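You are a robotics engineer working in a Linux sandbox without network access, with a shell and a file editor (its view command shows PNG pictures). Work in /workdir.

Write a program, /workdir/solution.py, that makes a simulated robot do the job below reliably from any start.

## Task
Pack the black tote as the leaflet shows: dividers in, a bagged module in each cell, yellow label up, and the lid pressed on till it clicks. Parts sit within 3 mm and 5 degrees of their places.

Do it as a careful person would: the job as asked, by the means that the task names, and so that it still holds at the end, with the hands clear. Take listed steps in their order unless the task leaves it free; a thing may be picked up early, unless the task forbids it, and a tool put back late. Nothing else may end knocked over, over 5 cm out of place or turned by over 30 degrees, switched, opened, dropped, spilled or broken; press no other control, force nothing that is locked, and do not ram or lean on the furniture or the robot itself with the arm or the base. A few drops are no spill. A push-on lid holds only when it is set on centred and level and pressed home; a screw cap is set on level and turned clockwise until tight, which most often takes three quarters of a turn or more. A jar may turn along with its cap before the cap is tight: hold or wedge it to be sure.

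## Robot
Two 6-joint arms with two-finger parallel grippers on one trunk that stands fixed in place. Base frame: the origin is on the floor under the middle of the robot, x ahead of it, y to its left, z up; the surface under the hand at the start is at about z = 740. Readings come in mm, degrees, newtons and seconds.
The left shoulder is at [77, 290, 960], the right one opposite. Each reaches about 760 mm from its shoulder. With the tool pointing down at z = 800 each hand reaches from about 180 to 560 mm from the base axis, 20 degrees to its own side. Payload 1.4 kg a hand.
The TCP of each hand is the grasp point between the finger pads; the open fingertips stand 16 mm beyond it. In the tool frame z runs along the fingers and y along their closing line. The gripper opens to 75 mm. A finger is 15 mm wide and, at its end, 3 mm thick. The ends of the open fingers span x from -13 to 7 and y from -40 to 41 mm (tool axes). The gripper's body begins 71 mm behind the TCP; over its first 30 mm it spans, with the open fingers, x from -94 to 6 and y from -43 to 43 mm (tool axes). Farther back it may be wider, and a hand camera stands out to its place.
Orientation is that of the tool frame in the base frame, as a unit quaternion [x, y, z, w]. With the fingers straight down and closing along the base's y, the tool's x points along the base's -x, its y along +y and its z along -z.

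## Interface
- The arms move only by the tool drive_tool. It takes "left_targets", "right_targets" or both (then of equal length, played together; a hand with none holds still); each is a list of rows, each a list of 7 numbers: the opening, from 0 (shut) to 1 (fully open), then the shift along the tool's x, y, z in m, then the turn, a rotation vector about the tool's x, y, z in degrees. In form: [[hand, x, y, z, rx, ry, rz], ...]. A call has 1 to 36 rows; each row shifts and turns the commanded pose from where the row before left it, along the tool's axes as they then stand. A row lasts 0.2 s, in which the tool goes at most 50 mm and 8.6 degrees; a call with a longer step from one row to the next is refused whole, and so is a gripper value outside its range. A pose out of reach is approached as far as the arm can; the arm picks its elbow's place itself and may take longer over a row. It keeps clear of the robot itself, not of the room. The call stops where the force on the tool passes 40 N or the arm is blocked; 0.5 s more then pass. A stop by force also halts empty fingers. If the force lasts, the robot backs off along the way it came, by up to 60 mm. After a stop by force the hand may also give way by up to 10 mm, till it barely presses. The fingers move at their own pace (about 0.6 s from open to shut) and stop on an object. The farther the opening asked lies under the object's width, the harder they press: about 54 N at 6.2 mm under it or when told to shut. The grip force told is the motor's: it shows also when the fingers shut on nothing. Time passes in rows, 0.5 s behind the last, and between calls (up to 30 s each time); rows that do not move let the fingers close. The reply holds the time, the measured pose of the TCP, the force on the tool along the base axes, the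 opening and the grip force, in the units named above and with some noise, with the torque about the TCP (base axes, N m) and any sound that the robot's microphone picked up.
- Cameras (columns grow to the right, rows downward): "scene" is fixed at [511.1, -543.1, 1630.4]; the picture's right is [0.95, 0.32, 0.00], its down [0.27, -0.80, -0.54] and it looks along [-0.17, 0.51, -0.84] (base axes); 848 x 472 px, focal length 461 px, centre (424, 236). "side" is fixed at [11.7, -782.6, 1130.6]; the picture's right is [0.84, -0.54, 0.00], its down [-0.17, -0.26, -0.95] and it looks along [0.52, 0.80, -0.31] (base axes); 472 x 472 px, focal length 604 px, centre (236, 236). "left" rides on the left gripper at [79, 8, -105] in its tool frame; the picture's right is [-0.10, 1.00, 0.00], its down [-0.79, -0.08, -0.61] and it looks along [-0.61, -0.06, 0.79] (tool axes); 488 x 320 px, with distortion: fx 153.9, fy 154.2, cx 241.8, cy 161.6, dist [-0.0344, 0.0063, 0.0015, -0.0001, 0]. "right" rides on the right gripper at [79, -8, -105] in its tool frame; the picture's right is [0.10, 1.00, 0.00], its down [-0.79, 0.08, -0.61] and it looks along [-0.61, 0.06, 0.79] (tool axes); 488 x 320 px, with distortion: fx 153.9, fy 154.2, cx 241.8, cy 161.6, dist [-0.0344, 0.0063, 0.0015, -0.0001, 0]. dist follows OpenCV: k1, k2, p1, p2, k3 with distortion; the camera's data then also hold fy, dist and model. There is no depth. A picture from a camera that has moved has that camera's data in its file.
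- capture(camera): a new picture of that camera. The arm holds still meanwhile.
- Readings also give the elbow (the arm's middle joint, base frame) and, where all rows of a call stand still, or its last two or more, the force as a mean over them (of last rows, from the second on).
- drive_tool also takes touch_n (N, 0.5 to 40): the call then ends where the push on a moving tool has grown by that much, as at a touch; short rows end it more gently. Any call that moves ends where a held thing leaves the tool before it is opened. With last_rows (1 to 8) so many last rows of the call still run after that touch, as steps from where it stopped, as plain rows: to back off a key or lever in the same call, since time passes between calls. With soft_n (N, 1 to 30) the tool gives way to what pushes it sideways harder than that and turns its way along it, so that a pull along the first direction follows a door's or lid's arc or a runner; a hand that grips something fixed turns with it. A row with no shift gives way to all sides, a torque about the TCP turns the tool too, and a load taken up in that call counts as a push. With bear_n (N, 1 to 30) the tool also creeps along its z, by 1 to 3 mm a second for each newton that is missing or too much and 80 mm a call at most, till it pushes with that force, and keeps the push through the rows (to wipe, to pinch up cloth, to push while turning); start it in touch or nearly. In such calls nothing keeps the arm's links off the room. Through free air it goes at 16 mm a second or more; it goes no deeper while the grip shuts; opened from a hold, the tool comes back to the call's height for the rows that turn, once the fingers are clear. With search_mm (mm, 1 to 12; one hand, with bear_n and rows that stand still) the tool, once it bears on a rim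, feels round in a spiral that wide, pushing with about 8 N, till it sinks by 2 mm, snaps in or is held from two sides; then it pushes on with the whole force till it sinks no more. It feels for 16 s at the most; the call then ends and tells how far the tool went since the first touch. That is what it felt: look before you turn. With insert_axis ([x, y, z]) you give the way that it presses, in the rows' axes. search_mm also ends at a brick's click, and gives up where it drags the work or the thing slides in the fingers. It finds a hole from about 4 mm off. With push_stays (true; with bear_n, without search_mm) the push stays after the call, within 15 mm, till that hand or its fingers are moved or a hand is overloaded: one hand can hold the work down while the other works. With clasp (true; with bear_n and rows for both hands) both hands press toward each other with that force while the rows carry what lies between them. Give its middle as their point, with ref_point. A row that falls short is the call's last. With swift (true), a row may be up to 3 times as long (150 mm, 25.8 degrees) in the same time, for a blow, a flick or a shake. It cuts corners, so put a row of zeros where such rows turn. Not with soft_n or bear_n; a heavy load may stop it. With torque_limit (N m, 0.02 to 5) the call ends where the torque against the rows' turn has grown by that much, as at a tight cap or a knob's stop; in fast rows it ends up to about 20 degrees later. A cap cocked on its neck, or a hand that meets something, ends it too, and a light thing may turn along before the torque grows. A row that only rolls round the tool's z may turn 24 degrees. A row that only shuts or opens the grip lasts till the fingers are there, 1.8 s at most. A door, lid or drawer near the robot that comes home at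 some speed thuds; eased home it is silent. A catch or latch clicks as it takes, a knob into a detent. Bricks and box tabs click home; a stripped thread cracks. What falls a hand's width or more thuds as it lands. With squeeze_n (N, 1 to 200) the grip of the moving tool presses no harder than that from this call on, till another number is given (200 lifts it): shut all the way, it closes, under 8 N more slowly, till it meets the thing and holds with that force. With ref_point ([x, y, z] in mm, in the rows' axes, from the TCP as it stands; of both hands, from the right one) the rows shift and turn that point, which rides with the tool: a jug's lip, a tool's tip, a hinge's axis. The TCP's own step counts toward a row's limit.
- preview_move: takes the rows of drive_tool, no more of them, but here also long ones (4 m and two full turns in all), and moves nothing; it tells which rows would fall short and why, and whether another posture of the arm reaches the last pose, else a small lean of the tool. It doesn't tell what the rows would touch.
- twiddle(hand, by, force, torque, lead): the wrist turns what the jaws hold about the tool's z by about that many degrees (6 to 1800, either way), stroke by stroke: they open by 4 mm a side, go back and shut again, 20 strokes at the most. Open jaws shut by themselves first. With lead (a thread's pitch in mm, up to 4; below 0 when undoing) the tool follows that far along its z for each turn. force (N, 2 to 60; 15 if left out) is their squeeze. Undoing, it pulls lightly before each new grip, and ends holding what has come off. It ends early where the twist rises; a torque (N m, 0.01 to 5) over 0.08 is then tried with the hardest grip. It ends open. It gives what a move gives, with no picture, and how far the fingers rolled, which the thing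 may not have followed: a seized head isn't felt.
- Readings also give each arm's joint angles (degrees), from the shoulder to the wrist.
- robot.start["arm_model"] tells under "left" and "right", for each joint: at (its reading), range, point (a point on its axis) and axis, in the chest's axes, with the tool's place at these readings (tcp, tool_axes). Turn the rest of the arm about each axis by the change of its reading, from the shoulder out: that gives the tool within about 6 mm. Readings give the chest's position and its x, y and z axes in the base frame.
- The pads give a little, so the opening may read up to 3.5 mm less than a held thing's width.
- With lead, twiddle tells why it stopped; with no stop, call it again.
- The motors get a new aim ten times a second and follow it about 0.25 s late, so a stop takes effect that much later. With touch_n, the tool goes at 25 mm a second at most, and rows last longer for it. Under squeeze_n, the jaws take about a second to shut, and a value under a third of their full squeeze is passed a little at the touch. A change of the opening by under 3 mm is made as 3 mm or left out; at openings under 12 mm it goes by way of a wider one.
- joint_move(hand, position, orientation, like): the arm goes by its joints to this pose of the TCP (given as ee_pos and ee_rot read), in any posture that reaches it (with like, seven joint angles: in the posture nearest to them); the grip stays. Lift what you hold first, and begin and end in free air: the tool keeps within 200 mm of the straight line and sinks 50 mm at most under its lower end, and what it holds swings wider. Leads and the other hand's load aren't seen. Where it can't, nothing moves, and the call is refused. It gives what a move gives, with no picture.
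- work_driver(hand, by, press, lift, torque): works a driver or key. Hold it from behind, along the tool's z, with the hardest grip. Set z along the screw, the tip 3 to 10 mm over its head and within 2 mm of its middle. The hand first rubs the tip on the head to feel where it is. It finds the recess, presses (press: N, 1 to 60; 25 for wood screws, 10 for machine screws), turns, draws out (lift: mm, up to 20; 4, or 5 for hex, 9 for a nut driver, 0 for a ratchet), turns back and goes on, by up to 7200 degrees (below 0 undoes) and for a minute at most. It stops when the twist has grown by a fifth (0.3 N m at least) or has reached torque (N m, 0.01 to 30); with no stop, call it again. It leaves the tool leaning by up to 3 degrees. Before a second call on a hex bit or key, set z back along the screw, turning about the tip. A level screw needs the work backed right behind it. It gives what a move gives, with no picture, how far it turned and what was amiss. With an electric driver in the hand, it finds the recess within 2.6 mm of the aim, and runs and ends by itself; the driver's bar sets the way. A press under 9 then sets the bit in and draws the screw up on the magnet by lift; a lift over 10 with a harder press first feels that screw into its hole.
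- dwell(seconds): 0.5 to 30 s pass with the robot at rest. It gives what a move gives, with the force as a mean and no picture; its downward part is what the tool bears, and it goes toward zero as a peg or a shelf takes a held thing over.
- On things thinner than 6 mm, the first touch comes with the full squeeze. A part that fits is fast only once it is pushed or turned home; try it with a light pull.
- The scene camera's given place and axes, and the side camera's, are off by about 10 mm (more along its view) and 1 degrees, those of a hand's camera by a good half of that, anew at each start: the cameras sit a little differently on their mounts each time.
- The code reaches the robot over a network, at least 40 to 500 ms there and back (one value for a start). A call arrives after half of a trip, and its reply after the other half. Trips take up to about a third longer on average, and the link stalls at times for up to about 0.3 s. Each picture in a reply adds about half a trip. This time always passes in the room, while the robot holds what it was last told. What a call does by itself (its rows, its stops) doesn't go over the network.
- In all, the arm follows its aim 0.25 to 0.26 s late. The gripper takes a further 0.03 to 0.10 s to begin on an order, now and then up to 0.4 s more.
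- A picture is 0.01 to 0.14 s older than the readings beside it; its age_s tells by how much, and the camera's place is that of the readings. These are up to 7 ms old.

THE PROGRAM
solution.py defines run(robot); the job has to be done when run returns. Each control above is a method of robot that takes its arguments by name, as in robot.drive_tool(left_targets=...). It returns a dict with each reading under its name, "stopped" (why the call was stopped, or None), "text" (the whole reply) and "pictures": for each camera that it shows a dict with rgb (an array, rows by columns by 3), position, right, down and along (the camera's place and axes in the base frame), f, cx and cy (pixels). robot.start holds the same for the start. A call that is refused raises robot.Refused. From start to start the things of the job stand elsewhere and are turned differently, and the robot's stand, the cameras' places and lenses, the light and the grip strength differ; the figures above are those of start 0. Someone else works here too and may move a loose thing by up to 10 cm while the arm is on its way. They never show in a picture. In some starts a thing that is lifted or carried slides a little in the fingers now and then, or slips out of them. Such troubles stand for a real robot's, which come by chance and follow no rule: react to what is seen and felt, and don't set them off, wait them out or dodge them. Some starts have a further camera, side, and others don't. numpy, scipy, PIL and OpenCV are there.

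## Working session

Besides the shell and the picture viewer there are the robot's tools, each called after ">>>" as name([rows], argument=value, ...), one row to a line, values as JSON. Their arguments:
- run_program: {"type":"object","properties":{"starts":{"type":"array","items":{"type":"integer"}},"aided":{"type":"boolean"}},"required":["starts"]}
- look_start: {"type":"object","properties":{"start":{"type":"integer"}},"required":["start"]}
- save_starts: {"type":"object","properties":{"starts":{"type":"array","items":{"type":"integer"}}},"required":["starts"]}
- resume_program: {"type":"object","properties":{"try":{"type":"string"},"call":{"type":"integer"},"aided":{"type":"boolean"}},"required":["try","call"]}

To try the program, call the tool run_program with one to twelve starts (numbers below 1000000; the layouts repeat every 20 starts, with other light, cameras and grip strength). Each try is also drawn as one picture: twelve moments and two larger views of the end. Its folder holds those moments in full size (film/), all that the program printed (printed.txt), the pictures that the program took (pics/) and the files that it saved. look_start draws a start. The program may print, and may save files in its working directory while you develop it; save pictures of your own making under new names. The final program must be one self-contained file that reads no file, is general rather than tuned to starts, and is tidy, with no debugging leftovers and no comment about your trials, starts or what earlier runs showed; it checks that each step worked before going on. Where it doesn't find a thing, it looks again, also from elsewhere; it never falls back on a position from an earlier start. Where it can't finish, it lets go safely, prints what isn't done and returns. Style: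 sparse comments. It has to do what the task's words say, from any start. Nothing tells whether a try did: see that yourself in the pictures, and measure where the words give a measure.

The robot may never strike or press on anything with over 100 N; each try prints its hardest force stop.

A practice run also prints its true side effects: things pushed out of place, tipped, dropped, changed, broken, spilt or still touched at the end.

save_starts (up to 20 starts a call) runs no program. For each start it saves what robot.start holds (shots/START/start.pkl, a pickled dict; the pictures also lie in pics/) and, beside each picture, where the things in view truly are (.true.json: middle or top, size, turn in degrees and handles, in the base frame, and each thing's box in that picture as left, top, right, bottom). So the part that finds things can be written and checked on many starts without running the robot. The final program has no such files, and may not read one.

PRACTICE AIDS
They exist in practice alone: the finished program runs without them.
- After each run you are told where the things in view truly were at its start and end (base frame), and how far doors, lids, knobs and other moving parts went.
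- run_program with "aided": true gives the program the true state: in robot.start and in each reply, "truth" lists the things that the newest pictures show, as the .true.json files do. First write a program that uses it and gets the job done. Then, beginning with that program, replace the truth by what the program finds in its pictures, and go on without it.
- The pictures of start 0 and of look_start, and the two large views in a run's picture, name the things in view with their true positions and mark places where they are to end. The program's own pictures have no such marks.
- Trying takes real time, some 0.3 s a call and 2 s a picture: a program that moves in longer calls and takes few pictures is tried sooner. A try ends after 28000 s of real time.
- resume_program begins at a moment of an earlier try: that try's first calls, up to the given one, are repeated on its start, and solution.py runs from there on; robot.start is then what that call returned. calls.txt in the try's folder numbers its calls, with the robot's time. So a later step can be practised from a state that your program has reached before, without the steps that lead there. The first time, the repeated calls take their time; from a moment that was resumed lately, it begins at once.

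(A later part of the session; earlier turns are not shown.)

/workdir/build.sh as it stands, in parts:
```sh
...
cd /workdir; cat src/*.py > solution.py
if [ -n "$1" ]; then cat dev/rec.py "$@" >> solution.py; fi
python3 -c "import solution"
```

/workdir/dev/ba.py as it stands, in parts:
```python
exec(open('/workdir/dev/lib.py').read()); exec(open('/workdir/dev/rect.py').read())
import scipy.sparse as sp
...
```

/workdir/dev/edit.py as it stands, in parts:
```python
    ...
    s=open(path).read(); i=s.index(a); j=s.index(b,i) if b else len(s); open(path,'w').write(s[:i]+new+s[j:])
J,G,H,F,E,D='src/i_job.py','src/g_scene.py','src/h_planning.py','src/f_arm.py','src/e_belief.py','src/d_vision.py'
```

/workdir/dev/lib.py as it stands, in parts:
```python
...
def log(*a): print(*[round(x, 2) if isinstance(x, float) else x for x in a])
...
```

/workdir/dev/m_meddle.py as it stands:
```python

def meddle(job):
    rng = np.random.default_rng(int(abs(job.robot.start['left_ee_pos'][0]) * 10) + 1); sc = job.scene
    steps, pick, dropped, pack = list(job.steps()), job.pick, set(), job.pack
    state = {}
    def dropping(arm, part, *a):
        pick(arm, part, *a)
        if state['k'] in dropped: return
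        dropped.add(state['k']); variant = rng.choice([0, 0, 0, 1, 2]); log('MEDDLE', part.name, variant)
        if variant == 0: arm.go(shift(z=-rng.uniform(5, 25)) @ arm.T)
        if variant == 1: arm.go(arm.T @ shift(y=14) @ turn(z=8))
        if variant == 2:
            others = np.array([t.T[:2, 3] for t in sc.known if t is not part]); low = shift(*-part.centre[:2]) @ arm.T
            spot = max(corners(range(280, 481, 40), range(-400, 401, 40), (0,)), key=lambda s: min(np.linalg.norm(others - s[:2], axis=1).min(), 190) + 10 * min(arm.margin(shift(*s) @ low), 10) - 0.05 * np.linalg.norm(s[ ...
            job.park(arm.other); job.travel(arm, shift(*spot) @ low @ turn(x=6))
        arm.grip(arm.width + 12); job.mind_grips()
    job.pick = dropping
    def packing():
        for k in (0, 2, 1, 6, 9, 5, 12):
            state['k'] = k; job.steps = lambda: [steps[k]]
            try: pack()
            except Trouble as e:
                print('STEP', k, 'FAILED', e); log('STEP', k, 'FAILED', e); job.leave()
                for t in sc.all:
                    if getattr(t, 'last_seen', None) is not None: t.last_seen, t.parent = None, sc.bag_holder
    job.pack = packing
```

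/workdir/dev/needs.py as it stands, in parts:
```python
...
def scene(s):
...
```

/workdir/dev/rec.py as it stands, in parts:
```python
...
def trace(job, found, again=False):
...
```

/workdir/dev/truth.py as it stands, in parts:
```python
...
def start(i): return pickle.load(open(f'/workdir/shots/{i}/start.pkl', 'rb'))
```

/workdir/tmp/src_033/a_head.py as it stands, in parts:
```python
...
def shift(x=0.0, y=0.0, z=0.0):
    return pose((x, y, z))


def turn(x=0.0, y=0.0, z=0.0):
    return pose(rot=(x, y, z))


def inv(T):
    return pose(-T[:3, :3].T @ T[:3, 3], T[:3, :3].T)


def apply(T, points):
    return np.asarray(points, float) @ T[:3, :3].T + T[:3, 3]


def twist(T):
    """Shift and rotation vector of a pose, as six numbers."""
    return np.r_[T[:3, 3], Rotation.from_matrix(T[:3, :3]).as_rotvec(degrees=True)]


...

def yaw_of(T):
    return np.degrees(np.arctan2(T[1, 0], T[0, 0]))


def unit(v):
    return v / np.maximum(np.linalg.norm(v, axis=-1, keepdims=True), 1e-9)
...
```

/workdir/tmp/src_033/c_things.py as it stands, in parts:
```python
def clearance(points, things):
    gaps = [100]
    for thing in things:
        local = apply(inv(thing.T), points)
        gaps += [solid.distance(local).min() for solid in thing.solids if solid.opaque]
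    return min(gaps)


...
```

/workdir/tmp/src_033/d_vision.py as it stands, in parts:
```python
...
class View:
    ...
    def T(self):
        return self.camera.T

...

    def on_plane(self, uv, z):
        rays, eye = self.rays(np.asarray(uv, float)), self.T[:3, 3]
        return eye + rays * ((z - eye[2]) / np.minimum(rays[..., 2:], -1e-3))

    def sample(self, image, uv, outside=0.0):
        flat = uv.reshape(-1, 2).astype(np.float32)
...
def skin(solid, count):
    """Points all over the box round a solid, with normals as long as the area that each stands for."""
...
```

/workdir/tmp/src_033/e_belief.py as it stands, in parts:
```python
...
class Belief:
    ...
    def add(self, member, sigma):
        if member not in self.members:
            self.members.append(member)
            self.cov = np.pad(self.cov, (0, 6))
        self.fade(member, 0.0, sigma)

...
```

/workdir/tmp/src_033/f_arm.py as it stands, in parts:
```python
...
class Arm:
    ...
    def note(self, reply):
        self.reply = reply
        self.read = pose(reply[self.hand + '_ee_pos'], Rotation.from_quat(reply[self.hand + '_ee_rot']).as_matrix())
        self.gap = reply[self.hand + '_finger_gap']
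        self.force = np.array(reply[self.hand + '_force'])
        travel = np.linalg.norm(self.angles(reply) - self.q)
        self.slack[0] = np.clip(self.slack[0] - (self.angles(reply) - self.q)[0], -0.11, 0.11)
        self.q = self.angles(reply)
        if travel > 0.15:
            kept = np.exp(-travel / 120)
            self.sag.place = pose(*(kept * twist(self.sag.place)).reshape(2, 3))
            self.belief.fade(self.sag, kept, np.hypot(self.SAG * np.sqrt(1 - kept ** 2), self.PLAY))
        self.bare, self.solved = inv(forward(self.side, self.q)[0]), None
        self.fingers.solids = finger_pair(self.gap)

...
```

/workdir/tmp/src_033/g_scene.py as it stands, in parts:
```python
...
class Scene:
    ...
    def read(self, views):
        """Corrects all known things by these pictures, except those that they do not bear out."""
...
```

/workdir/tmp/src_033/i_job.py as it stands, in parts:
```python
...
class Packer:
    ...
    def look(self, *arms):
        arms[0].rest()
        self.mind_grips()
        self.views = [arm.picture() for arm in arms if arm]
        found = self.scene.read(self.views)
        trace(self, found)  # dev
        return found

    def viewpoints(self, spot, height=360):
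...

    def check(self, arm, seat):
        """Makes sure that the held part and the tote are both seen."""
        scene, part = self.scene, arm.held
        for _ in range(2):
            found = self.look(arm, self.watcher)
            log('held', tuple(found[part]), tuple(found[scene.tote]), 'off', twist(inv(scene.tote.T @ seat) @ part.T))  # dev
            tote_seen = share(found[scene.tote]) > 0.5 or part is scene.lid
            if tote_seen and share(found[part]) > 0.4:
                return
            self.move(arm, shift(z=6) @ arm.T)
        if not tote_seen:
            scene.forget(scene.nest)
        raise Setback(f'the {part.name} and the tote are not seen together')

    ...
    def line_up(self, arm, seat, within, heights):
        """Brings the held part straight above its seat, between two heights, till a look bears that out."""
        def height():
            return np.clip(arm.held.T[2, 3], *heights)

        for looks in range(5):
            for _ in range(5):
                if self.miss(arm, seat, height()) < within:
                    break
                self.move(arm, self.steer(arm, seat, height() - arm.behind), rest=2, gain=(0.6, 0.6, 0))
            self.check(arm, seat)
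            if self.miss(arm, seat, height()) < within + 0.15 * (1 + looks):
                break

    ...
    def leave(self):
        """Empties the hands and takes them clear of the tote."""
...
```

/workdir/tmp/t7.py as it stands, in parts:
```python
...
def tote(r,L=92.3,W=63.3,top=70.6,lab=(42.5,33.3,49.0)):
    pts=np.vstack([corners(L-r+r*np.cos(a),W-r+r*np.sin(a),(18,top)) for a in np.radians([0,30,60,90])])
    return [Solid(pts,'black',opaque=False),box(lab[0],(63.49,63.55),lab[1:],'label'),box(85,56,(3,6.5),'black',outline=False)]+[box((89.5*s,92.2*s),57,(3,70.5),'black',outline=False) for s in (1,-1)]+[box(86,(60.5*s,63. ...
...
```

```bash
cd /workdir && PYTHONPATH=dev python3 - <<'E'
import re
def rep(p,a,b,n=1):
    s=open(p).read(); assert s.count(a)>=1,(p,a); 
    if n: assert s.count(a)==n,(p,a,s.count(a))
    open(p,'w').write(s.replace(a,b))
rep('src/a_head.py','''def yaw_of(T):
    return np.degrees(np.arctan2(T[1, 0], T[0, 0]))


''','')
rep('src/d_vision.py','''    def on_plane(self, uv, z):
        rays, eye = self.rays(np.asarray(uv, float)), self.T[:3, 3]
        return eye + rays * ((z - eye[2]) / np.minimum(rays[..., 2:], -1e-3))

''','')
rep('src/f_arm.py','''        self.reply = reply
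''','''        self.reply = reply  # dev
''')
rep('src/i_job.py','def check(self, arm, seat):','def check(self, arm):')
rep('src/i_job.py','self.check(arm, seat)','self.check(arm)',0)
rep('src/i_job.py',"'off', twist(inv(scene.tote.T @ seat) @ part.T))  # dev","'in tote', twist(inv(scene.tote.T) @ part.T))  # dev")
rep('src/i_job.py','''        found = self.scene.read(self.views)
        trace(self, found)  # dev
        return found
''','''        return traced(self, self.scene.read(self.views))  # dev
        return self.scene.read(self.views)
''')
open('dev/rec.py','a').write('''

def traced(job, found):
    trace(job, found)
    return found
''')
open('dev/lib.py','a').write('''

def yaw_of(T):
    return np.degrees(np.arctan2(T[1, 0], T[0, 0]))
''')
open('dev/m_moved.py','w').write('''

def meddle(job):
    rng = np.random.default_rng(int(abs(job.robot.start['left_ee_pos'][0]) * 10) + 2); sc = job.scene
    steps, fetch, done, pack = list(job.steps()), job.fetch, set(), job.pack
    state = {}
    def moved_fetch(parts, seat):
        if state['k'] not in done:
            done.add(state['k']); base = parts[0].parent or parts[0]
            for _ in range(200):
                a, d = rng.uniform(0, 6.28), rng.choice([15, 30, 60, 100]); place = shift(d * np.cos(a), d * np.sin(a)) @ base.place @ turn(z=rng.uniform(-15, 15))
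                if clearance(apply(place, skin(base.solids[0], 200)[0]), [t for t in sc.known if t is not base and t.parent is not base]) > 3 and 230 < place[0, 3] < 520: break
            log('MEDDLE', base.name, d, twist(inv(base.place) @ place)); base.place = place
        return fetch(parts, seat)
    job.fetch = moved_fetch
    def packing():
        for k in (0, 2, 1, 6, 9, 5, 12):
            state['k'] = k; job.steps = lambda: [steps[k]]
            try: pack()
            except Trouble as e:
                print('STEP', k, 'FAILED', e); log('STEP', k, 'FAILED', e); job.leave()
    job.pack = packing
''')
E
head -30 dev/lib.py; ./build.sh dev/m_try.py dev/m_moved.py
```

```text
import sys, pickle, glob
sys.path.insert(0, '/workdir/dev')
import numpy as np
np.set_printoptions(precision=2, suppress=True, linewidth=200)
for _f in sorted(glob.glob('/workdir/src/*.py')):
    exec(compile(open(_f).read(), _f, 'exec'))
from view import pics, sheet, gam
from truth import truth, start
def cam_pose(p): 
    R = np.array([p['right'], p['down'], p['along']]).T; u, _, v = np.linalg.svd(R)
    return pose(p['position'], u @ v)
def read_pose(r, h): return pose(r[h + '_ee_pos'], Rotation.from_quat(r[h + '_ee_rot']).as_matrix())
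def draw(view, things, S=3, allthings=None, crop=None, g=0.6, wire=False):
    im = cv2.resize(gam(view.rgb.clip(0, 255), g), None, fx=S, fy=S, interpolation=cv2.INTER_CUBIC)
    px = lambda uv: tuple(int(round(((x + .5) * S - .5) * 8)) for x in uv)
    cs, _ = cv2.findContours(cv2.resize((view.hidden[False] > 0).astype(np.uint8), None, fx=S, fy=S, interpolation=cv2.INTER_NEAREST), cv2.RETR_LIST, cv2.CHAIN_APPROX_SIMPLE)
    cv2.drawContours(im, cs, -1, (255, 128, 0), 1)
    for t in things:
        if wire:
            for s in t.solids:
                for a, b in s.ends:
                    L = apply(inv(view.T) @ t.T, np.linspace(a, b, 12))
                    L = L[L[:, 2] > 5]
                    uv = view.pixels(L).clip(-2000, 2000)
                    for u, v in zip(uv, uv[1:]): cv2.line(im, px(u), px(v), (255, 0, 255), 1, cv2.LINE_AA, 3)
        else:
            P, N, C = outline(view, t, allthings or things)
            U = view.project(apply(t.T, P)); o, w = find_edges(view, t, U, N, C, 2)
            for uv, ok in zip(U, (w > 0.3) & (abs(o) < 1.2)): cv2.circle(im, px(uv), 3 * S, (0, 255, 255) if ok else (255, 0, 0), -1, cv2.LINE_AA, 3)
    if crop: im = im[crop[1] * S:crop[3] * S, crop[0] * S:crop[2] * S]
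```

>>> run_program(starts=[53,55,58,61], aided=true)

```text
start 53: the program ran to its end; ended at 1202 s after 717 calls; force stops 0; side effects: none; picture: runs/034_start53/film.png
truly, at the start (base frame, mm): short divider middle [418.0, 358.0, 772.0], turned -124.0 degrees; long divider middle [451.0, 337.0, 772.0], turned -124.0 degrees; long divider middle [480.0, 317.0, 772.0], turned -124.0 degrees; long divider middle [510.0, 296.0, 772.0], turned -124.0 degrees; bagged module middle [362.0, -199.0, 774.0], turned -75.0 degrees; bagged module middle [414.0, -185.0, 774.0], turned -75.0 degrees; bagged module middle [466.0, -170.0, 774.0], turned -75.0 degrees; bagged module middle [518.0, -156.0, 774.0], turned -75.0 degrees; bagged module middle [389.0, -299.0, 774.0], turned -75.0 degrees; bagged module middle [441.0, -285.0, 774.0], turned -75.0 degrees; bagged module middle [493.0, -271.0, 774.0], turned -75.0 degrees; bagged module middle [545.0, -256.0, 774.0], turned -75.0 degrees; blue lid middle [306.0, 57.0, 758.0], turned -96.0 degrees; divider holder middle [465.0, 327.0, 751.0], turned -124.0 degrees; black tote middle [480.0, 30.0, 777.0], turned -90.0 degrees; bag holder middle [453.0, -228.0, 747.0], turned -75.0 degrees
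truly, at the end (base frame, mm): short divider middle [481.0, 29.0, 773.0], turned 180.0 degrees; long divider middle [451.0, 337.0, 772.0], turned -124.0 degrees; long divider middle [256.0, 517.0, 741.0], turned -90.0 degrees; long divider middle [480.0, 29.0, 773.0], turned -90.0 degrees; bagged module middle [496.0, 73.0, 776.0], turned -90.0 degrees; bagged module middle [414.0, -185.0, 774.0], turned -75.0 degrees; bagged module middle [466.0, -170.0, 774.0], turned -75.0 degrees; bagged module middle [465.0, 73.0, 776.0], turned -90.0 degrees; bagged module middle [389.0, -299.0, 774.0], turned -75.0 degrees; bagged module middle [441.0, -285.0, 774.0], turned -75.0 degrees; bagged module middle [496.0, -16.0, 776.0], turned -90.0 degrees; bagged module middle [545.0, -256.0, 774.0], turned -75.0 degrees; blue lid middle [481.0, 29.0, 821.0], turned -90.0 degrees; divider holder middle [465.0, 327.0, 751.0], turned -124.0 degrees; bag holder middle [453.0, -228.0, 747.0], turned -75.0 degrees; scrap tray middle [395.0, 700.0, 754.0], turned -93.0 degrees
the short divider is not where it was; trying again
the long divider does not go in; trying again
the long divider does not go in; trying again
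the long divider does not go in; trying again
the long divider does not go in; trying again
the long divider does not go in; trying again
the long divider does not go in; trying again
the long divider does not go in; trying again
the long divider does not go in; trying again
the long divider does not go in; trying again
the long divider does not go in; trying again
the long divider does not go in; trying again
STEP 1 FAILED the long divider does not go in
the module is not where it was; trying again
the module is not where it was; trying again
the lid is not where it was; trying again
The tote is packed and its lid has clicked.

start 55: the program ran to its end; ended at 832 s after 471 calls; force stops 0; side effects: none; picture: runs/034_start55/film.png
truly, at the start (base frame, mm): short divider middle [302.0, 237.0, 772.0], turned -99.0 degrees; long divider middle [340.0, 231.0, 772.0], turned -99.0 degrees; long divider middle [376.0, 226.0, 772.0], turned -99.0 degrees; long divider middle [411.0, 220.0, 772.0], turned -99.0 degrees; bagged module middle [391.0, -214.0, 774.0], turned -82.0 degrees; bagged module middle [444.0, -207.0, 774.0], turned -82.0 degrees; bagged module middle [498.0, -199.0, 774.0], turned -82.0 degrees; bagged module middle [551.0, -192.0, 774.0], turned -82.0 degrees; bagged module middle [405.0, -317.0, 774.0], turned -82.0 degrees; bagged module middle [458.0, -310.0, 774.0], turned -82.0 degrees; bagged module middle [512.0, -302.0, 774.0], turned -82.0 degrees; bagged module middle [565.0, -295.0, 774.0], turned -82.0 degrees; blue lid middle [302.0, -6.0, 758.0], turned -83.0 degrees; divider holder middle [357.0, 229.0, 751.0], turned -99.0 degrees; black tote middle [480.0, -20.0, 777.0], turned -90.0 degrees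; bag holder middle [478.0, -255.0, 747.0], turned -82.0 degrees
truly, at the end (base frame, mm): short divider middle [480.0, -20.0, 773.0], turned 0.0 degrees; long divider middle [479.0, -20.0, 773.0], turned -90.0 degrees; long divider middle [376.0, 226.0, 772.0], turned -99.0 degrees; long divider middle [511.0, -19.0, 773.0], turned -90.0 degrees; bagged module middle [495.0, -64.0, 776.0], turned -90.0 degrees; bagged module middle [444.0, -207.0, 774.0], turned -82.0 degrees; bagged module middle [464.0, 26.0, 776.0], turned -90.0 degrees; bagged module middle [551.0, -192.0, 774.0], turned -82.0 degrees; bagged module middle [405.0, -317.0, 774.0], turned -82.0 degrees; bagged module middle [458.0, -310.0, 774.0], turned -82.0 degrees; bagged module middle [495.0, 25.0, 776.0], turned -90.0 degrees; bagged module middle [565.0, -295.0, 774.0], turned -82.0 degrees; blue lid middle [480.0, -20.0, 821.0], turned -90.0 degrees; divider holder middle [357.0, 229.0, 751.0], turned -99.0 degrees; bag holder middle [478.0, -255.0, 747.0], turned -82.0 degrees; scrap tray middle [395.0, 650.0, 754.0], turned -93.0 degrees
the long divider is not where it was; trying again
the long divider is not where it was; trying again
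the module is not where it was; trying again
the module is not where it was; trying again
the lid is not where it was; trying again
The tote is packed and its lid has clicked.

start 58: the program ran to its end; ended at 766 s after 458 calls; force stops 0; side effects: none; picture: runs/034_start58/film.png
truly, at the start (base frame, mm): short divider middle [406.0, 212.0, 772.0], turned -100.0 degrees; long divider middle [445.0, 206.0, 772.0], turned -100.0 degrees; long divider middle [480.0, 200.0, 772.0], turned -100.0 degrees; long divider middle [516.0, 194.0, 772.0], turned -100.0 degrees; bagged module middle [354.0, -198.0, 774.0], turned -113.0 degrees; bagged module middle [404.0, -219.0, 774.0], turned -113.0 degrees; bagged module middle [454.0, -240.0, 774.0], turned -113.0 degrees; bagged module middle [503.0, -261.0, 774.0], turned -113.0 degrees; bagged module middle [314.0, -294.0, 774.0], turned -113.0 degrees; bagged module middle [364.0, -315.0, 774.0], turned -113.0 degrees; bagged module middle [413.0, -336.0, 774.0], turned -113.0 degrees; bagged module middle [463.0, -357.0, 774.0], turned -113.0 degrees; blue lid middle [287.0, -17.0, 758.0], turned -86.0 degrees; divider holder middle [461.0, 203.0, 751.0], turned -100.0 degrees; bag holder middle [409.0, -278.0, 747.0], turned -113.0 degrees; black tote middle [480.0, -20.0, 777.0], turned -90.0 degrees
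truly, at the end (base frame, mm): short divider middle [480.0, -21.0, 773.0], turned 0.0 degrees; long divider middle [443.0, 206.0, 772.0], turned -100.0 degrees; long divider middle [512.0, -21.0, 773.0], turned -90.0 degrees; long divider middle [481.0, -21.0, 773.0], turned -90.0 degrees; bagged module middle [466.0, 24.0, 776.0], turned -90.0 degrees; bagged module middle [404.0, -219.0, 774.0], turned -113.0 degrees; bagged module middle [454.0, -240.0, 774.0], turned -113.0 degrees; bagged module middle [497.0, 24.0, 776.0], turned -91.0 degrees; bagged module middle [314.0, -294.0, 774.0], turned -113.0 degrees; bagged module middle [496.0, -65.0, 776.0], turned -90.0 degrees; bagged module middle [413.0, -336.0, 774.0], turned -113.0 degrees; bagged module middle [463.0, -357.0, 774.0], turned -113.0 degrees; blue lid middle [480.0, -20.0, 821.0], turned -90.0 degrees; bag holder middle [409.0, -278.0, 747.0], turned -113.0 degrees; divider holder middle [461.0, 203.0, 751.0], turned -100.0 degrees; scrap tray middle [395.0, 650.0, 754.0], turned -93.0 degrees
the short divider is not where it was; trying again
the long divider is not where it was; trying again
the module is not where it was; trying again
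the module is not where it was; trying again
the module is not where it was; trying again
the lid is not where it was; trying again
The tote is packed and its lid has clicked.

start 61: the program ran to its end; ended at 1327 s after 694 calls; force stops 0; side effects: none; picture: runs/034_start61/film.png
truly, at the start (base frame, mm): short divider middle [321.0, 191.0, 772.0], turned -100.0 degrees; long divider middle [360.0, 184.0, 772.0], turned -100.0 degrees; long divider middle [395.0, 178.0, 772.0], turned -100.0 degrees; long divider middle [431.0, 172.0, 772.0], turned -100.0 degrees; bagged module middle [262.0, -396.0, 774.0], turned -74.0 degrees; bagged module middle [314.0, -381.0, 774.0], turned -74.0 degrees; bagged module middle [366.0, -366.0, 774.0], turned -74.0 degrees; bagged module middle [418.0, -350.0, 774.0], turned -74.0 degrees; bagged module middle [292.0, -496.0, 774.0], turned -74.0 degrees; bagged module middle [344.0, -481.0, 774.0], turned -74.0 degrees; bagged module middle [395.0, -465.0, 774.0], turned -74.0 degrees; bagged module middle [447.0, -450.0, 774.0], turned -74.0 degrees; blue lid middle [243.0, -150.0, 758.0], turned -90.0 degrees; black tote middle [430.0, -120.0, 777.0], turned -90.0 degrees; bag holder middle [355.0, -423.0, 747.0], turned -74.0 degrees; divider holder middle [376.0, 182.0, 751.0], turned -100.0 degrees
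truly, at the end (base frame, mm): short divider middle [429.0, -121.0, 773.0], turned 0.0 degrees; long divider middle [360.0, 184.0, 772.0], turned -100.0 degrees; long divider middle [460.0, -120.0, 773.0], turned -90.0 degrees; long divider middle [430.0, -121.0, 773.0], turned -90.0 degrees; bagged module middle [262.0, -396.0, 774.0], turned -74.0 degrees; bagged module middle [314.0, -381.0, 774.0], turned -74.0 degrees; bagged module middle [444.0, -76.0, 776.0], turned -90.0 degrees; bagged module middle [414.0, -76.0, 776.0], turned -91.0 degrees; bagged module middle [445.0, -167.0, 776.0], turned -89.0 degrees; bagged module middle [344.0, -481.0, 774.0], turned -74.0 degrees; bagged module middle [395.0, -465.0, 774.0], turned -74.0 degrees; bagged module middle [447.0, -450.0, 774.0], turned -74.0 degrees; blue lid middle [429.0, -121.0, 821.0], turned -90.0 degrees; bag holder middle [355.0, -423.0, 747.0], turned -74.0 degrees; scrap tray middle [345.0, 550.0, 754.0], turned -93.0 degrees; divider holder middle [376.0, 182.0, 751.0], turned -100.0 degrees
the short divider is not where it was; trying again
a long divider has been knocked; trying again
the long divider is not where it was; trying again
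the module is not where it was; trying again
the module is not where it was; trying again
the module is not where it was; trying again
the module is not where it was; trying again
the left arm was stopped on its way; trying again
the lid does not go over the rim; trying again
The tote is packed and its lid has clicked.
```

```bash
cd /workdir && grep -n "SETBACK\|MEDDLE\|PLACED\|plan\|gripped\|slid\|TEXT\|SNAP" runs/034_start53/log.txt | cut -c1-220 | head -70
```

```text
10:p3 MEDDLE divider holder 100 [27.6 -96.1 0.0 0.0 0.0 3.0]
11:p3 plan short divider 0.74 (left,[0.0 0.0 51.3],[31.3 -0.0 177.3])
16:p4 SETBACK the short divider is not where it was
19:p5 plan short divider 0.57 (left,[0.0 0.0 50.9],[15.7 -0.0 179.3])
22:p7 gripped 2.20 59.40 [-0.7 -0.2 0.1] [-0.4 -0.1 0.1 0.2 0.0 0.3]
55:p19 PLACED short divider (150,154) [0.1 0.2 0.0 -0.1 -0.1 -0.0]
56:p19 SNAP 96 165.60
57:p19 MEDDLE divider holder 30 [24.5 -17.3 0.0 -0.0 0.0 -1.7]
58:p19 plan long divider 1.10 (left,[-28.0 0.0 50.0],[0.0 -0.0 180.0])
63:p21 gripped 2.00 58.90 [1.3 0.2 0.7] [-0.2 0.7 0.4 0.2 -0.3 -0.0]
64:p21 slid [-15.0 -0.0 -0.1 -0.0 0.0 -0.0] (215,288) (271,310)
90:p29 PLACED long divider (290,311) [-0.0 0.3 1.4 -0.3 0.1 0.0]
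91:p29 SNAP 145 233.80
92:p29 MEDDLE divider holder 30 [26.7 13.7 0.0 -0.0 -0.0 4.1]
93:p29 plan long divider 1.10 (left,[-28.0 0.0 50.0],[0.0 -0.0 180.0])
98:p31 gripped 2.00 58.90 [-1.0 -0.2 0.1] [0.3 -0.7 -0.5 0.0 -0.1 -0.1]
112:p35 SETBACK the long divider does not go in
113:p35 plan long divider 0.00 (left,[-28.0 -0.0 49.8],[-2.3 0.0 -180.0])
132:p41 SETBACK the long divider does not go in
133:p41 plan long divider 0.00 (left,[-28.1 -0.0 49.7],[-2.2 0.1 -179.9])
146:p45 SETBACK the long divider does not go in
147:p45 plan long divider 0.00 (left,[-28.0 -0.0 49.8],[-2.2 0.1 -179.9])
160:p49 SETBACK the long divider does not go in
161:p49 plan long divider 0.00 (left,[-28.0 -0.0 49.8],[-2.3 0.1 -179.9])
173:p53 SETBACK the long divider does not go in
174:p53 plan long divider 0.00 (left,[-27.9 -0.0 49.8],[-2.0 0.1 -179.9])
191:p59 SETBACK the long divider does not go in
192:p59 plan long divider 0.00 (left,[-27.9 -0.0 49.7],[-1.9 0.2 -179.9])
206:p63 SETBACK the long divider does not go in
207:p63 plan long divider 0.00 (left,[-27.9 -0.0 49.8],[-1.8 0.2 -179.9])
218:p67 SETBACK the long divider does not go in
219:p67 plan long divider 0.00 (left,[-27.8 -0.0 49.8],[-1.9 0.2 -179.9])
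234:p71 SETBACK the long divider does not go in
235:p71 plan long divider 0.00 (left,[-27.8 -0.0 49.8],[-1.8 0.2 -179.9])
249:p75 SETBACK the long divider does not go in
250:p75 plan long divider 0.00 (left,[-27.8 -0.0 49.8],[-1.5 0.2 -179.9])
265:p79 SETBACK the long divider does not go in
266:p79 plan long divider 0.00 (left,[-27.8 -0.0 49.8],[-1.4 0.2 -179.9])
281:p83 SETBACK the long divider does not go in
307:p87 MEDDLE bag holder 100 [95.2 -30.6 -0.0 0.0 0.0 -11.6]
308:p87 plan module 1.29 (right,[0.0 0.0 62.9],[54.1 -0.0 171.7])
313:p88 SETBACK the module is not where it was
315:p89 plan module 1.17 (right,[0.0 0.0 62.9],[0.0 -35.0 0.0])
318:p91 gripped 20.20 34.70 [7.0 0.7 0.0] [0.4 0.1 -2.0 0.1 0.2 0.2]
350:p103 PLACED module (138,139) [0.7 -0.2 0.0 -0.0 0.0 -0.3]
351:p103 SNAP 495 836.10
352:p103 MEDDLE bag holder 60 [-36.1 48.0 0.0 0.0 -0.0 13.3]
353:p103 plan module 0.70 (right,[0.0 0.0 63.3],[0.0 -28.0 0.0])
357:p104 SETBACK the module is not where it was
359:p105 plan module 0.74 (right,[0.0 0.0 63.3],[0.0 -28.0 0.0])
362:p107 gripped 20.10 34.60 [0.9 0.0 1.1] [-0.1 0.2 0.5 -0.3 0.2 -0.2]
393:p119 PLACED module (108,117) [0.2 0.3 0.1 0.1 0.0 -0.2]
394:p119 SNAP 558 953.60
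395:p119 MEDDLE bag holder 15 [8.0 12.7 0.0 0.0 -0.0 6.2]
396:p119 plan module 1.60 (left,[0.0 0.0 63.3],[43.5 -0.0 174.7])
401:p121 gripped 20.10 35.40 [-1.6 2.0 0.3] [1.8 -2.2 2.6 0.3 0.4 0.2]
435:p133 PLACED module (105,120) [-0.3 0.4 0.1 0.1 -0.0 -0.0]
436:p133 SNAP 622 1054.00
437:p133 MEDDLE lid 100 [86.8 -49.7 -0.0 0.0 -0.0 8.3]
438:p133 plan lid 0.74 (left,[0.0 0.0 33.9],[0.0 -10.0 0.0])
442:p134 SETBACK the lid is not where it was
445:p136 plan lid 0.18 (left,[0.0 0.0 33.9],[15.7 -0.0 179.3])
448:p138 gripped 11.40 59.00 [0.7 0.2 -0.9] [-0.2 -0.1 -0.6 0.0 0.2 0.0]
512:p152    TEXT 706 heard: snap
518:p154 SNAP 714 1194.20
```

```bash
cd /workdir && grep -n "SETBACK\|MEDDLE\|PLACED\|plan\|gripped\|slid\|TEXT\|LID" runs/034_start61/log.txt | cut -c1-220 | tail -50
```

```text
19:p6 plan short divider 0.98 (right,[0.0 0.0 51.3],[31.3 -0.0 177.3])
22:p7 SETBACK a long divider has been knocked
43:p11 plan short divider 1.27 (left,[0.0 0.0 50.9],[0.0 -35.0 0.0])
47:p13 gripped 2.20 54.10 [-0.3 -1.1 -0.2] [0.3 -0.6 -0.1 0.3 0.1 -0.2]
63:p17 slid [-0.2 -0.0 0.0 -0.0 -0.1 -0.0] (122,127) (155,160)
82:p23 PLACED short divider (121,128) [0.1 -0.3 1.1 0.3 0.1 0.0]
84:p23 MEDDLE divider holder 60 [-5.2 -59.8 0.0 0.0 0.0 -1.5]
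85:p23 plan long divider 1.25 (left,[45.0 -0.0 51.3],[31.3 -0.0 177.3])
92:p25 gripped 2.00 54.10 [-0.9 -0.1 -0.2] [0.4 0.6 -0.2 -0.1 0.1 0.2]
116:p31 slid [-0.6 0.0 1.1 0.0 1.4 0.0] (108,155) (132,157)
127:p35 PLACED long divider (155,171) [-0.0 -0.2 1.9 0.3 -0.1 -0.0]
129:p35 MEDDLE divider holder 30 [-4.4 -29.7 0.0 0.0 0.0 -9.3]
130:p35 plan long divider 1.64 (left,[-45.0 0.0 51.3],[0.0 -28.0 0.0])
134:p36 SETBACK the long divider is not where it was
136:p37 plan long divider 1.60 (left,[-45.0 0.0 51.3],[0.0 -28.0 0.0])
139:p39 gripped 2.00 53.50 [-1.2 -0.1 0.5] [-0.4 0.5 -0.4 -0.0 0.3 -0.0]
163:p47 PLACED long divider (117,125) [0.0 -0.2 2.4 0.3 0.1 0.1]
165:p47 MEDDLE bag holder 15 [-1.5 -14.9 0.0 0.0 -0.0 12.9]
166:p47 plan module 1.37 (right,[0.0 0.0 62.3],[0.0 10.0 0.0])
170:p48 SETBACK the module is not where it was
172:p49 plan module 0.28 (right,[0.0 0.0 62.9],[0.0 -10.0 0.0])
176:p51 gripped 20.20 32.50 [-0.6 -0.6 0.9] [-0.2 -1.0 0.1 0.2 -0.2 -0.0]
206:p63 PLACED module (99,104) [0.5 -0.1 0.0 0.0 -0.0 -0.5]
208:p63 MEDDLE bag holder 30 [-4.3 -29.7 0.0 -0.0 0.0 13.9]
209:p63 plan module 0.41 (right,[0.0 0.0 62.9],[15.7 -0.0 179.3])
213:p64 SETBACK the module is not where it was
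215:p65 plan module 0.19 (right,[0.0 0.0 62.9],[15.7 -0.0 179.3])
217:p66 SETBACK the module is not where it was
238:p70 plan module 0.56 (right,[0.0 0.0 62.9],[15.7 -0.0 179.3])
241:p72 gripped 20.40 32.10 [-0.8 0.5 -0.2] [-1.4 1.0 -0.0 -0.3 -0.1 -0.1]
242:p72 slid [-10.5 -0.1 -0.4 -0.1 -0.3 0.0] (44,103) (102,103)
266:p82 PLACED module (84,87) [-0.8 -1.4 0.1 -0.0 -0.0 1.2]
268:p82 MEDDLE bag holder 60 [11.2 -59.0 0.0 -0.0 -0.0 -5.1]
269:p82 plan module 0.49 (right,[0.0 0.0 62.0],[0.0 -0.0 180.0])
273:p83 SETBACK the module is not where it was
275:p84 plan module 1.10 (right,[0.0 0.0 62.3],[0.0 10.0 0.0])
278:p86 gripped 20.40 32.20 [-0.7 0.5 0.3] [0.2 -0.6 0.6 0.1 -0.1 -0.2]
313:p98 PLACED module (89,103) [-0.3 -0.3 0.0 0.1 -0.0 0.0]
315:p98 MEDDLE lid 15 [-14.9 -1.4 0.0 -0.0 0.0 -0.7]
316:p98 plan lid 0.19 (right,[0.0 0.0 33.9],[15.7 -0.0 179.3])
319:p100 gripped 11.40 54.10 [0.0 -1.1 0.8] [-0.3 -0.3 -0.9 -0.0 -0.1 0.0]
321:p100 slid [11.8 0.0 -0.1 -0.0 -0.1 -0.0] (206,319) (259,273)
325:p102    TEXT 460 left hand out of reach, approached as far as the arm can: row 3 (row 3: the arm would meet the other arm; short by 22.0 mm and 7.0 degrees)
326:p102    TEXT 461 left hand out of reach, approached as far as the arm can: row 2 (row 2: the arm would meet the other arm; short by 20.0 mm and 6.0 degrees)
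327:p102 SETBACK the left arm was stopped on its way
328:p102 plan lid 0.00 (right,[-13.2 -0.0 33.8],[-15.8 0.0 -179.2])
420:p136 SETBACK the lid does not go over the rim
421:p136 plan lid 0.00 (right,[-14.3 -0.1 33.7],[-16.3 0.8 -179.1])
501:p162    TEXT 685 heard: snap
505:p164 LID True (231,245) [-0.2 -0.8 -0.4 -0.1 -0.0 0.1]
```

```bash
cd /workdir && sed -n 56,150p runs/034_start53/log.txt | cut -c1-200
```

```text
p19 SNAP 96 165.60
p19 MEDDLE divider holder 30 [24.5 -17.3 0.0 -0.0 0.0 -1.7]
p19 plan long divider 1.10 (left,[-28.0 0.0 50.0],[0.0 -0.0 180.0])
p19 align [8.9 7.6 2.8] [2.0 -1.8 0.0] 0.48 446
p19 doubt ((22,399),(573,750))
p20 at part (155,184) [484.3 283.7 746.0]
p21 at part (166,187) [484.6 283.6 746.0]
p21 gripped 2.00 58.90 [1.3 0.2 0.7] [-0.2 0.7 0.4 0.2 -0.3 -0.0]
p21 slid [-15.0 -0.0 -0.1 -0.0 0.0 -0.0] (215,288) (271,310)
p23 held (271,310) (238,253) in tote [22.7 -13.6 91.4 -0.5 -1.0 -179.0]
p23   low [-2.1 0.2 74.7 -1.4 0.1 0.1] [-2.2 1.1 -1.1] -0.19
p23   low [-0.9 2.1 72.5 -1.3 -0.1 0.1] [-0.2 0.5 -0.1] 3.72
p23   low [0.2 0.1 67.0 -1.6 0.1 -0.0] [0.3 -0.3 0.9] 2.43
p23   cen [-0.2 -0.1 -0.0 0.1 -0.1 0.0]
p25 held (252,297) (232,247) in tote [0.2 -0.3 74.0 0.2 2.5 -180.0]
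p25   cen [0.2 -0.3 -0.0 0.1 -0.1 -0.0]
p25   low [0.2 0.2 61.0 -1.6 -0.0 -0.1] [0.1 0.5 0.9] 2.12
p25   low [0.4 0.2 55.4 -1.5 0.1 -0.1] [-0.5 0.0 1.2] 2.14
p25   low [0.6 -0.7 48.7 -1.6 -0.0 -0.1] [4.9 -0.9 0.3] 1.97
p25   low [0.5 -0.3 42.8 -1.6 0.1 -0.1] [0.4 0.0 0.6] 2.00
p25   low [0.3 -1.1 39.4 -1.8 0.1 -0.1] [-4.4 3.4 -0.9] 0.95
p27 held (238,278) (233,270) in tote [-0.2 0.8 46.8 -0.0 -2.8 179.9]
p27   low [1.3 -1.4 31.9 -2.7 0.1 -0.3] [-2.7 1.7 0.1] -0.63
p27   low [0.6 -1.1 27.6 -2.6 -0.0 -0.2] [4.4 -2.9 0.3] 1.53
p27   low [0.1 -0.7 21.8 -2.7 0.1 0.3] [0.2 0.0 1.7] 2.17
p27   low [0.7 -1.9 15.5 -2.9 0.0 0.0] [-0.4 1.1 -0.4] 2.14
p27   low [0.3 -1.6 9.3 -3.1 -0.0 0.0] [0.9 -0.3 0.8] 1.72
p27   low [0.1 -1.5 7.8 -2.9 -0.0 0.1] [-1.5 1.0 1.6] 6.02
p27   low [0.9 -0.9 4.5 -3.0 -0.1 0.0] [2.8 -3.1 3.7] 9.23
p27   low [0.3 -0.6 3.6 -3.1 -0.0 0.1] [-1.3 0.2 4.3] 11.17
p27   low [0.9 -0.7 2.9 -3.1 -0.0 0.1] [-0.3 0.1 3.7] 13.31
p27   low [0.6 -0.9 2.2 -3.0 -0.1 0.1] [-1.2 -0.4 4.5] 14.73
p27 release 748.00 [0.6 -0.9 2.2 -3.0 -0.1 0.1] [-1.2 -0.4 4.5] 4.16
p27 opened 11.10 [0.0 -0.4 2.8 -2.9 -0.0 0.2]
p29 PLACED long divider (290,311) [-0.0 0.3 1.4 -0.3 0.1 0.0]
p29 SNAP 145 233.80
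p29 MEDDLE divider holder 30 [26.7 13.7 0.0 -0.0 -0.0 4.1]
p29 plan long divider 1.10 (left,[-28.0 0.0 50.0],[0.0 -0.0 180.0])
p29 align [9.1 7.7 3.8] [0.8 -0.5 -0.9] 0.34 338
p29 doubt ((239,491),(302,487))
p30 at part (114,139) [453.5 276.3 745.9]
p31 at part (132,153) [453.4 276.5 745.9]
p31 gripped 2.00 58.90 [-1.0 -0.2 0.1] [0.3 -0.7 -0.5 0.0 -0.1 -0.1]
p33 held (172,260) (267,293) in tote [6.8 -32.3 92.6 2.6 1.1 178.0]
p33   low [-0.8 0.6 76.4 -0.2 -0.3 0.0] [-4.0 0.8 -0.5] 1.45
p33   low [-0.1 1.2 68.8 0.1 -0.1 0.1] [7.5 -2.3 1.2] 1.60
p33   cen [0.1 -1.2 0.0 -0.1 0.1 -0.1]
p33   cen [0.4 1.1 0.0 0.3 -0.1 0.1]
p33   cen [0.3 1.1 0.0 0.2 -0.0 0.1]
p33   cen [-0.3 -0.2 0.0 -0.0 0.1 0.0]
p35 held (151,249) (238,254) in tote [-0.0 -31.4 74.5 0.1 0.0 179.9]
p35   cen [-0.0 -0.4 0.0 -0.0 0.1 0.1]
p35   low [0.4 1.3 64.7 0.3 -0.1 -0.0] [3.2 -0.1 3.1] 3.20
p35   low [0.3 1.4 64.7 0.7 -0.2 -0.1] [3.2 -1.2 5.5] 9.25
p35   low [-0.6 2.0 63.9 0.9 0.0 0.0] [3.8 -1.4 7.2] 14.56
p35   low [-0.0 1.6 63.3 0.9 0.0 0.0] [-0.9 0.8 5.6] 19.93
p35 SETBACK the long divider does not go in
p35 plan long divider 0.00 (left,[-28.0 -0.0 49.8],[-2.3 0.0 -180.0])
p37 held (162,248) (227,241) in tote [-1.0 -30.1 89.2 -0.4 -0.4 179.8]
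p37   low [0.9 0.1 76.6 -0.3 0.3 -0.2] [0.2 0.4 -0.3] 2.98
p37   low [0.3 -2.0 64.4 -0.4 0.1 -0.1] [5.5 -3.4 1.3] -0.74
p37   cen [-0.3 2.0 0.0 0.4 -0.1 0.1]
p37   cen [-0.4 2.1 0.1 0.4 -0.1 0.1]
p37   cen [-0.3 1.8 0.1 0.4 -0.1 0.1]
p37   cen [-1.0 -0.1 0.0 0.0 0.1 -0.0]
p37   cen [-0.6 0.0 0.0 -0.1 0.1 -0.0]
p39 held (141,235) (224,242) in tote [-1.4 -30.0 71.5 0.1 0.0 179.9]
p39   cen [-1.4 1.0 0.0 -0.0 0.1 0.1]
p39   cen [-1.4 1.0 0.0 -0.0 0.1 0.1]
p39   cen [-0.1 0.6 0.0 0.1 0.1 -0.2]
p41 held (142,235) (227,243) in tote [-0.1 -30.7 71.4 -0.0 0.1 -179.8]
p41   cen [-0.1 0.3 0.0 0.0 0.0 -0.2]
p41   low [-0.2 0.4 64.1 0.0 -0.1 0.1] [4.7 -2.0 4.6] 4.41
p41   low [-0.9 1.0 64.2 0.4 -0.2 0.2] [2.1 -2.2 5.9] 10.61
p41   low [-0.4 0.6 63.7 0.4 -0.2 0.2] [0.6 0.2 5.0] 15.69
p41   low [-0.9 1.2 63.2 0.6 -0.2 0.2] [2.3 -1.3 8.7] 21.32
p41 SETBACK the long divider does not go in
p41 plan long divider 0.00 (left,[-28.1 -0.0 49.7],[-2.2 0.1 -179.9])
p43 held (150,230) (231,242) in tote [0.9 -32.0 88.1 0.4 0.1 -180.0]
p43   low [-2.5 -0.0 71.6 -0.4 0.4 0.1] [3.5 -1.4 1.2] -2.32
p43   low [-1.5 -0.8 65.7 -0.4 0.1 -0.2] [3.1 -1.6 0.0] -3.94
p43   cen [1.5 0.8 0.0 0.4 -0.1 0.2]
p43   cen [1.1 0.5 0.0 0.3 -0.0 0.2]
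p43   cen [0.2 -0.6 -0.0 -0.0 0.1 0.3]
p45 held (143,224) (228,241) in tote [-0.0 -31.1 72.2 0.2 0.0 179.7]
p45   cen [-0.0 -0.1 0.0 -0.0 0.1 0.3]
p45   low [-0.8 1.2 64.4 0.2 -0.1 0.1] [-0.1 0.5 -0.3] 1.59
p45   low [-0.3 1.6 64.1 0.3 -0.1 0.1] [2.8 -1.1 4.2] 6.77
p45   low [0.2 1.6 64.0 0.7 -0.2 0.2] [2.4 -1.8 6.1] 12.33
p45   low [0.2 1.5 63.4 0.8 -0.1 0.1] [3.4 -1.3 7.2] 17.86
p45 SETBACK the long divider does not go in
p45 plan long divider 0.00 (left,[-28.0 -0.0 49.8],[-2.2 0.1 -179.9])
p47 held (136,229) (240,256) in tote [-1.2 -31.7 92.3 -0.1 0.0 -180.0]
p47   low [-0.0 -0.8 73.9 -0.6 0.2 0.2] [5.9 -3.8 0.6] -0.62
p47   low [-0.6 -1.6 66.3 -0.6 0.2 0.2] [5.7 -2.3 -0.4] -2.51
```

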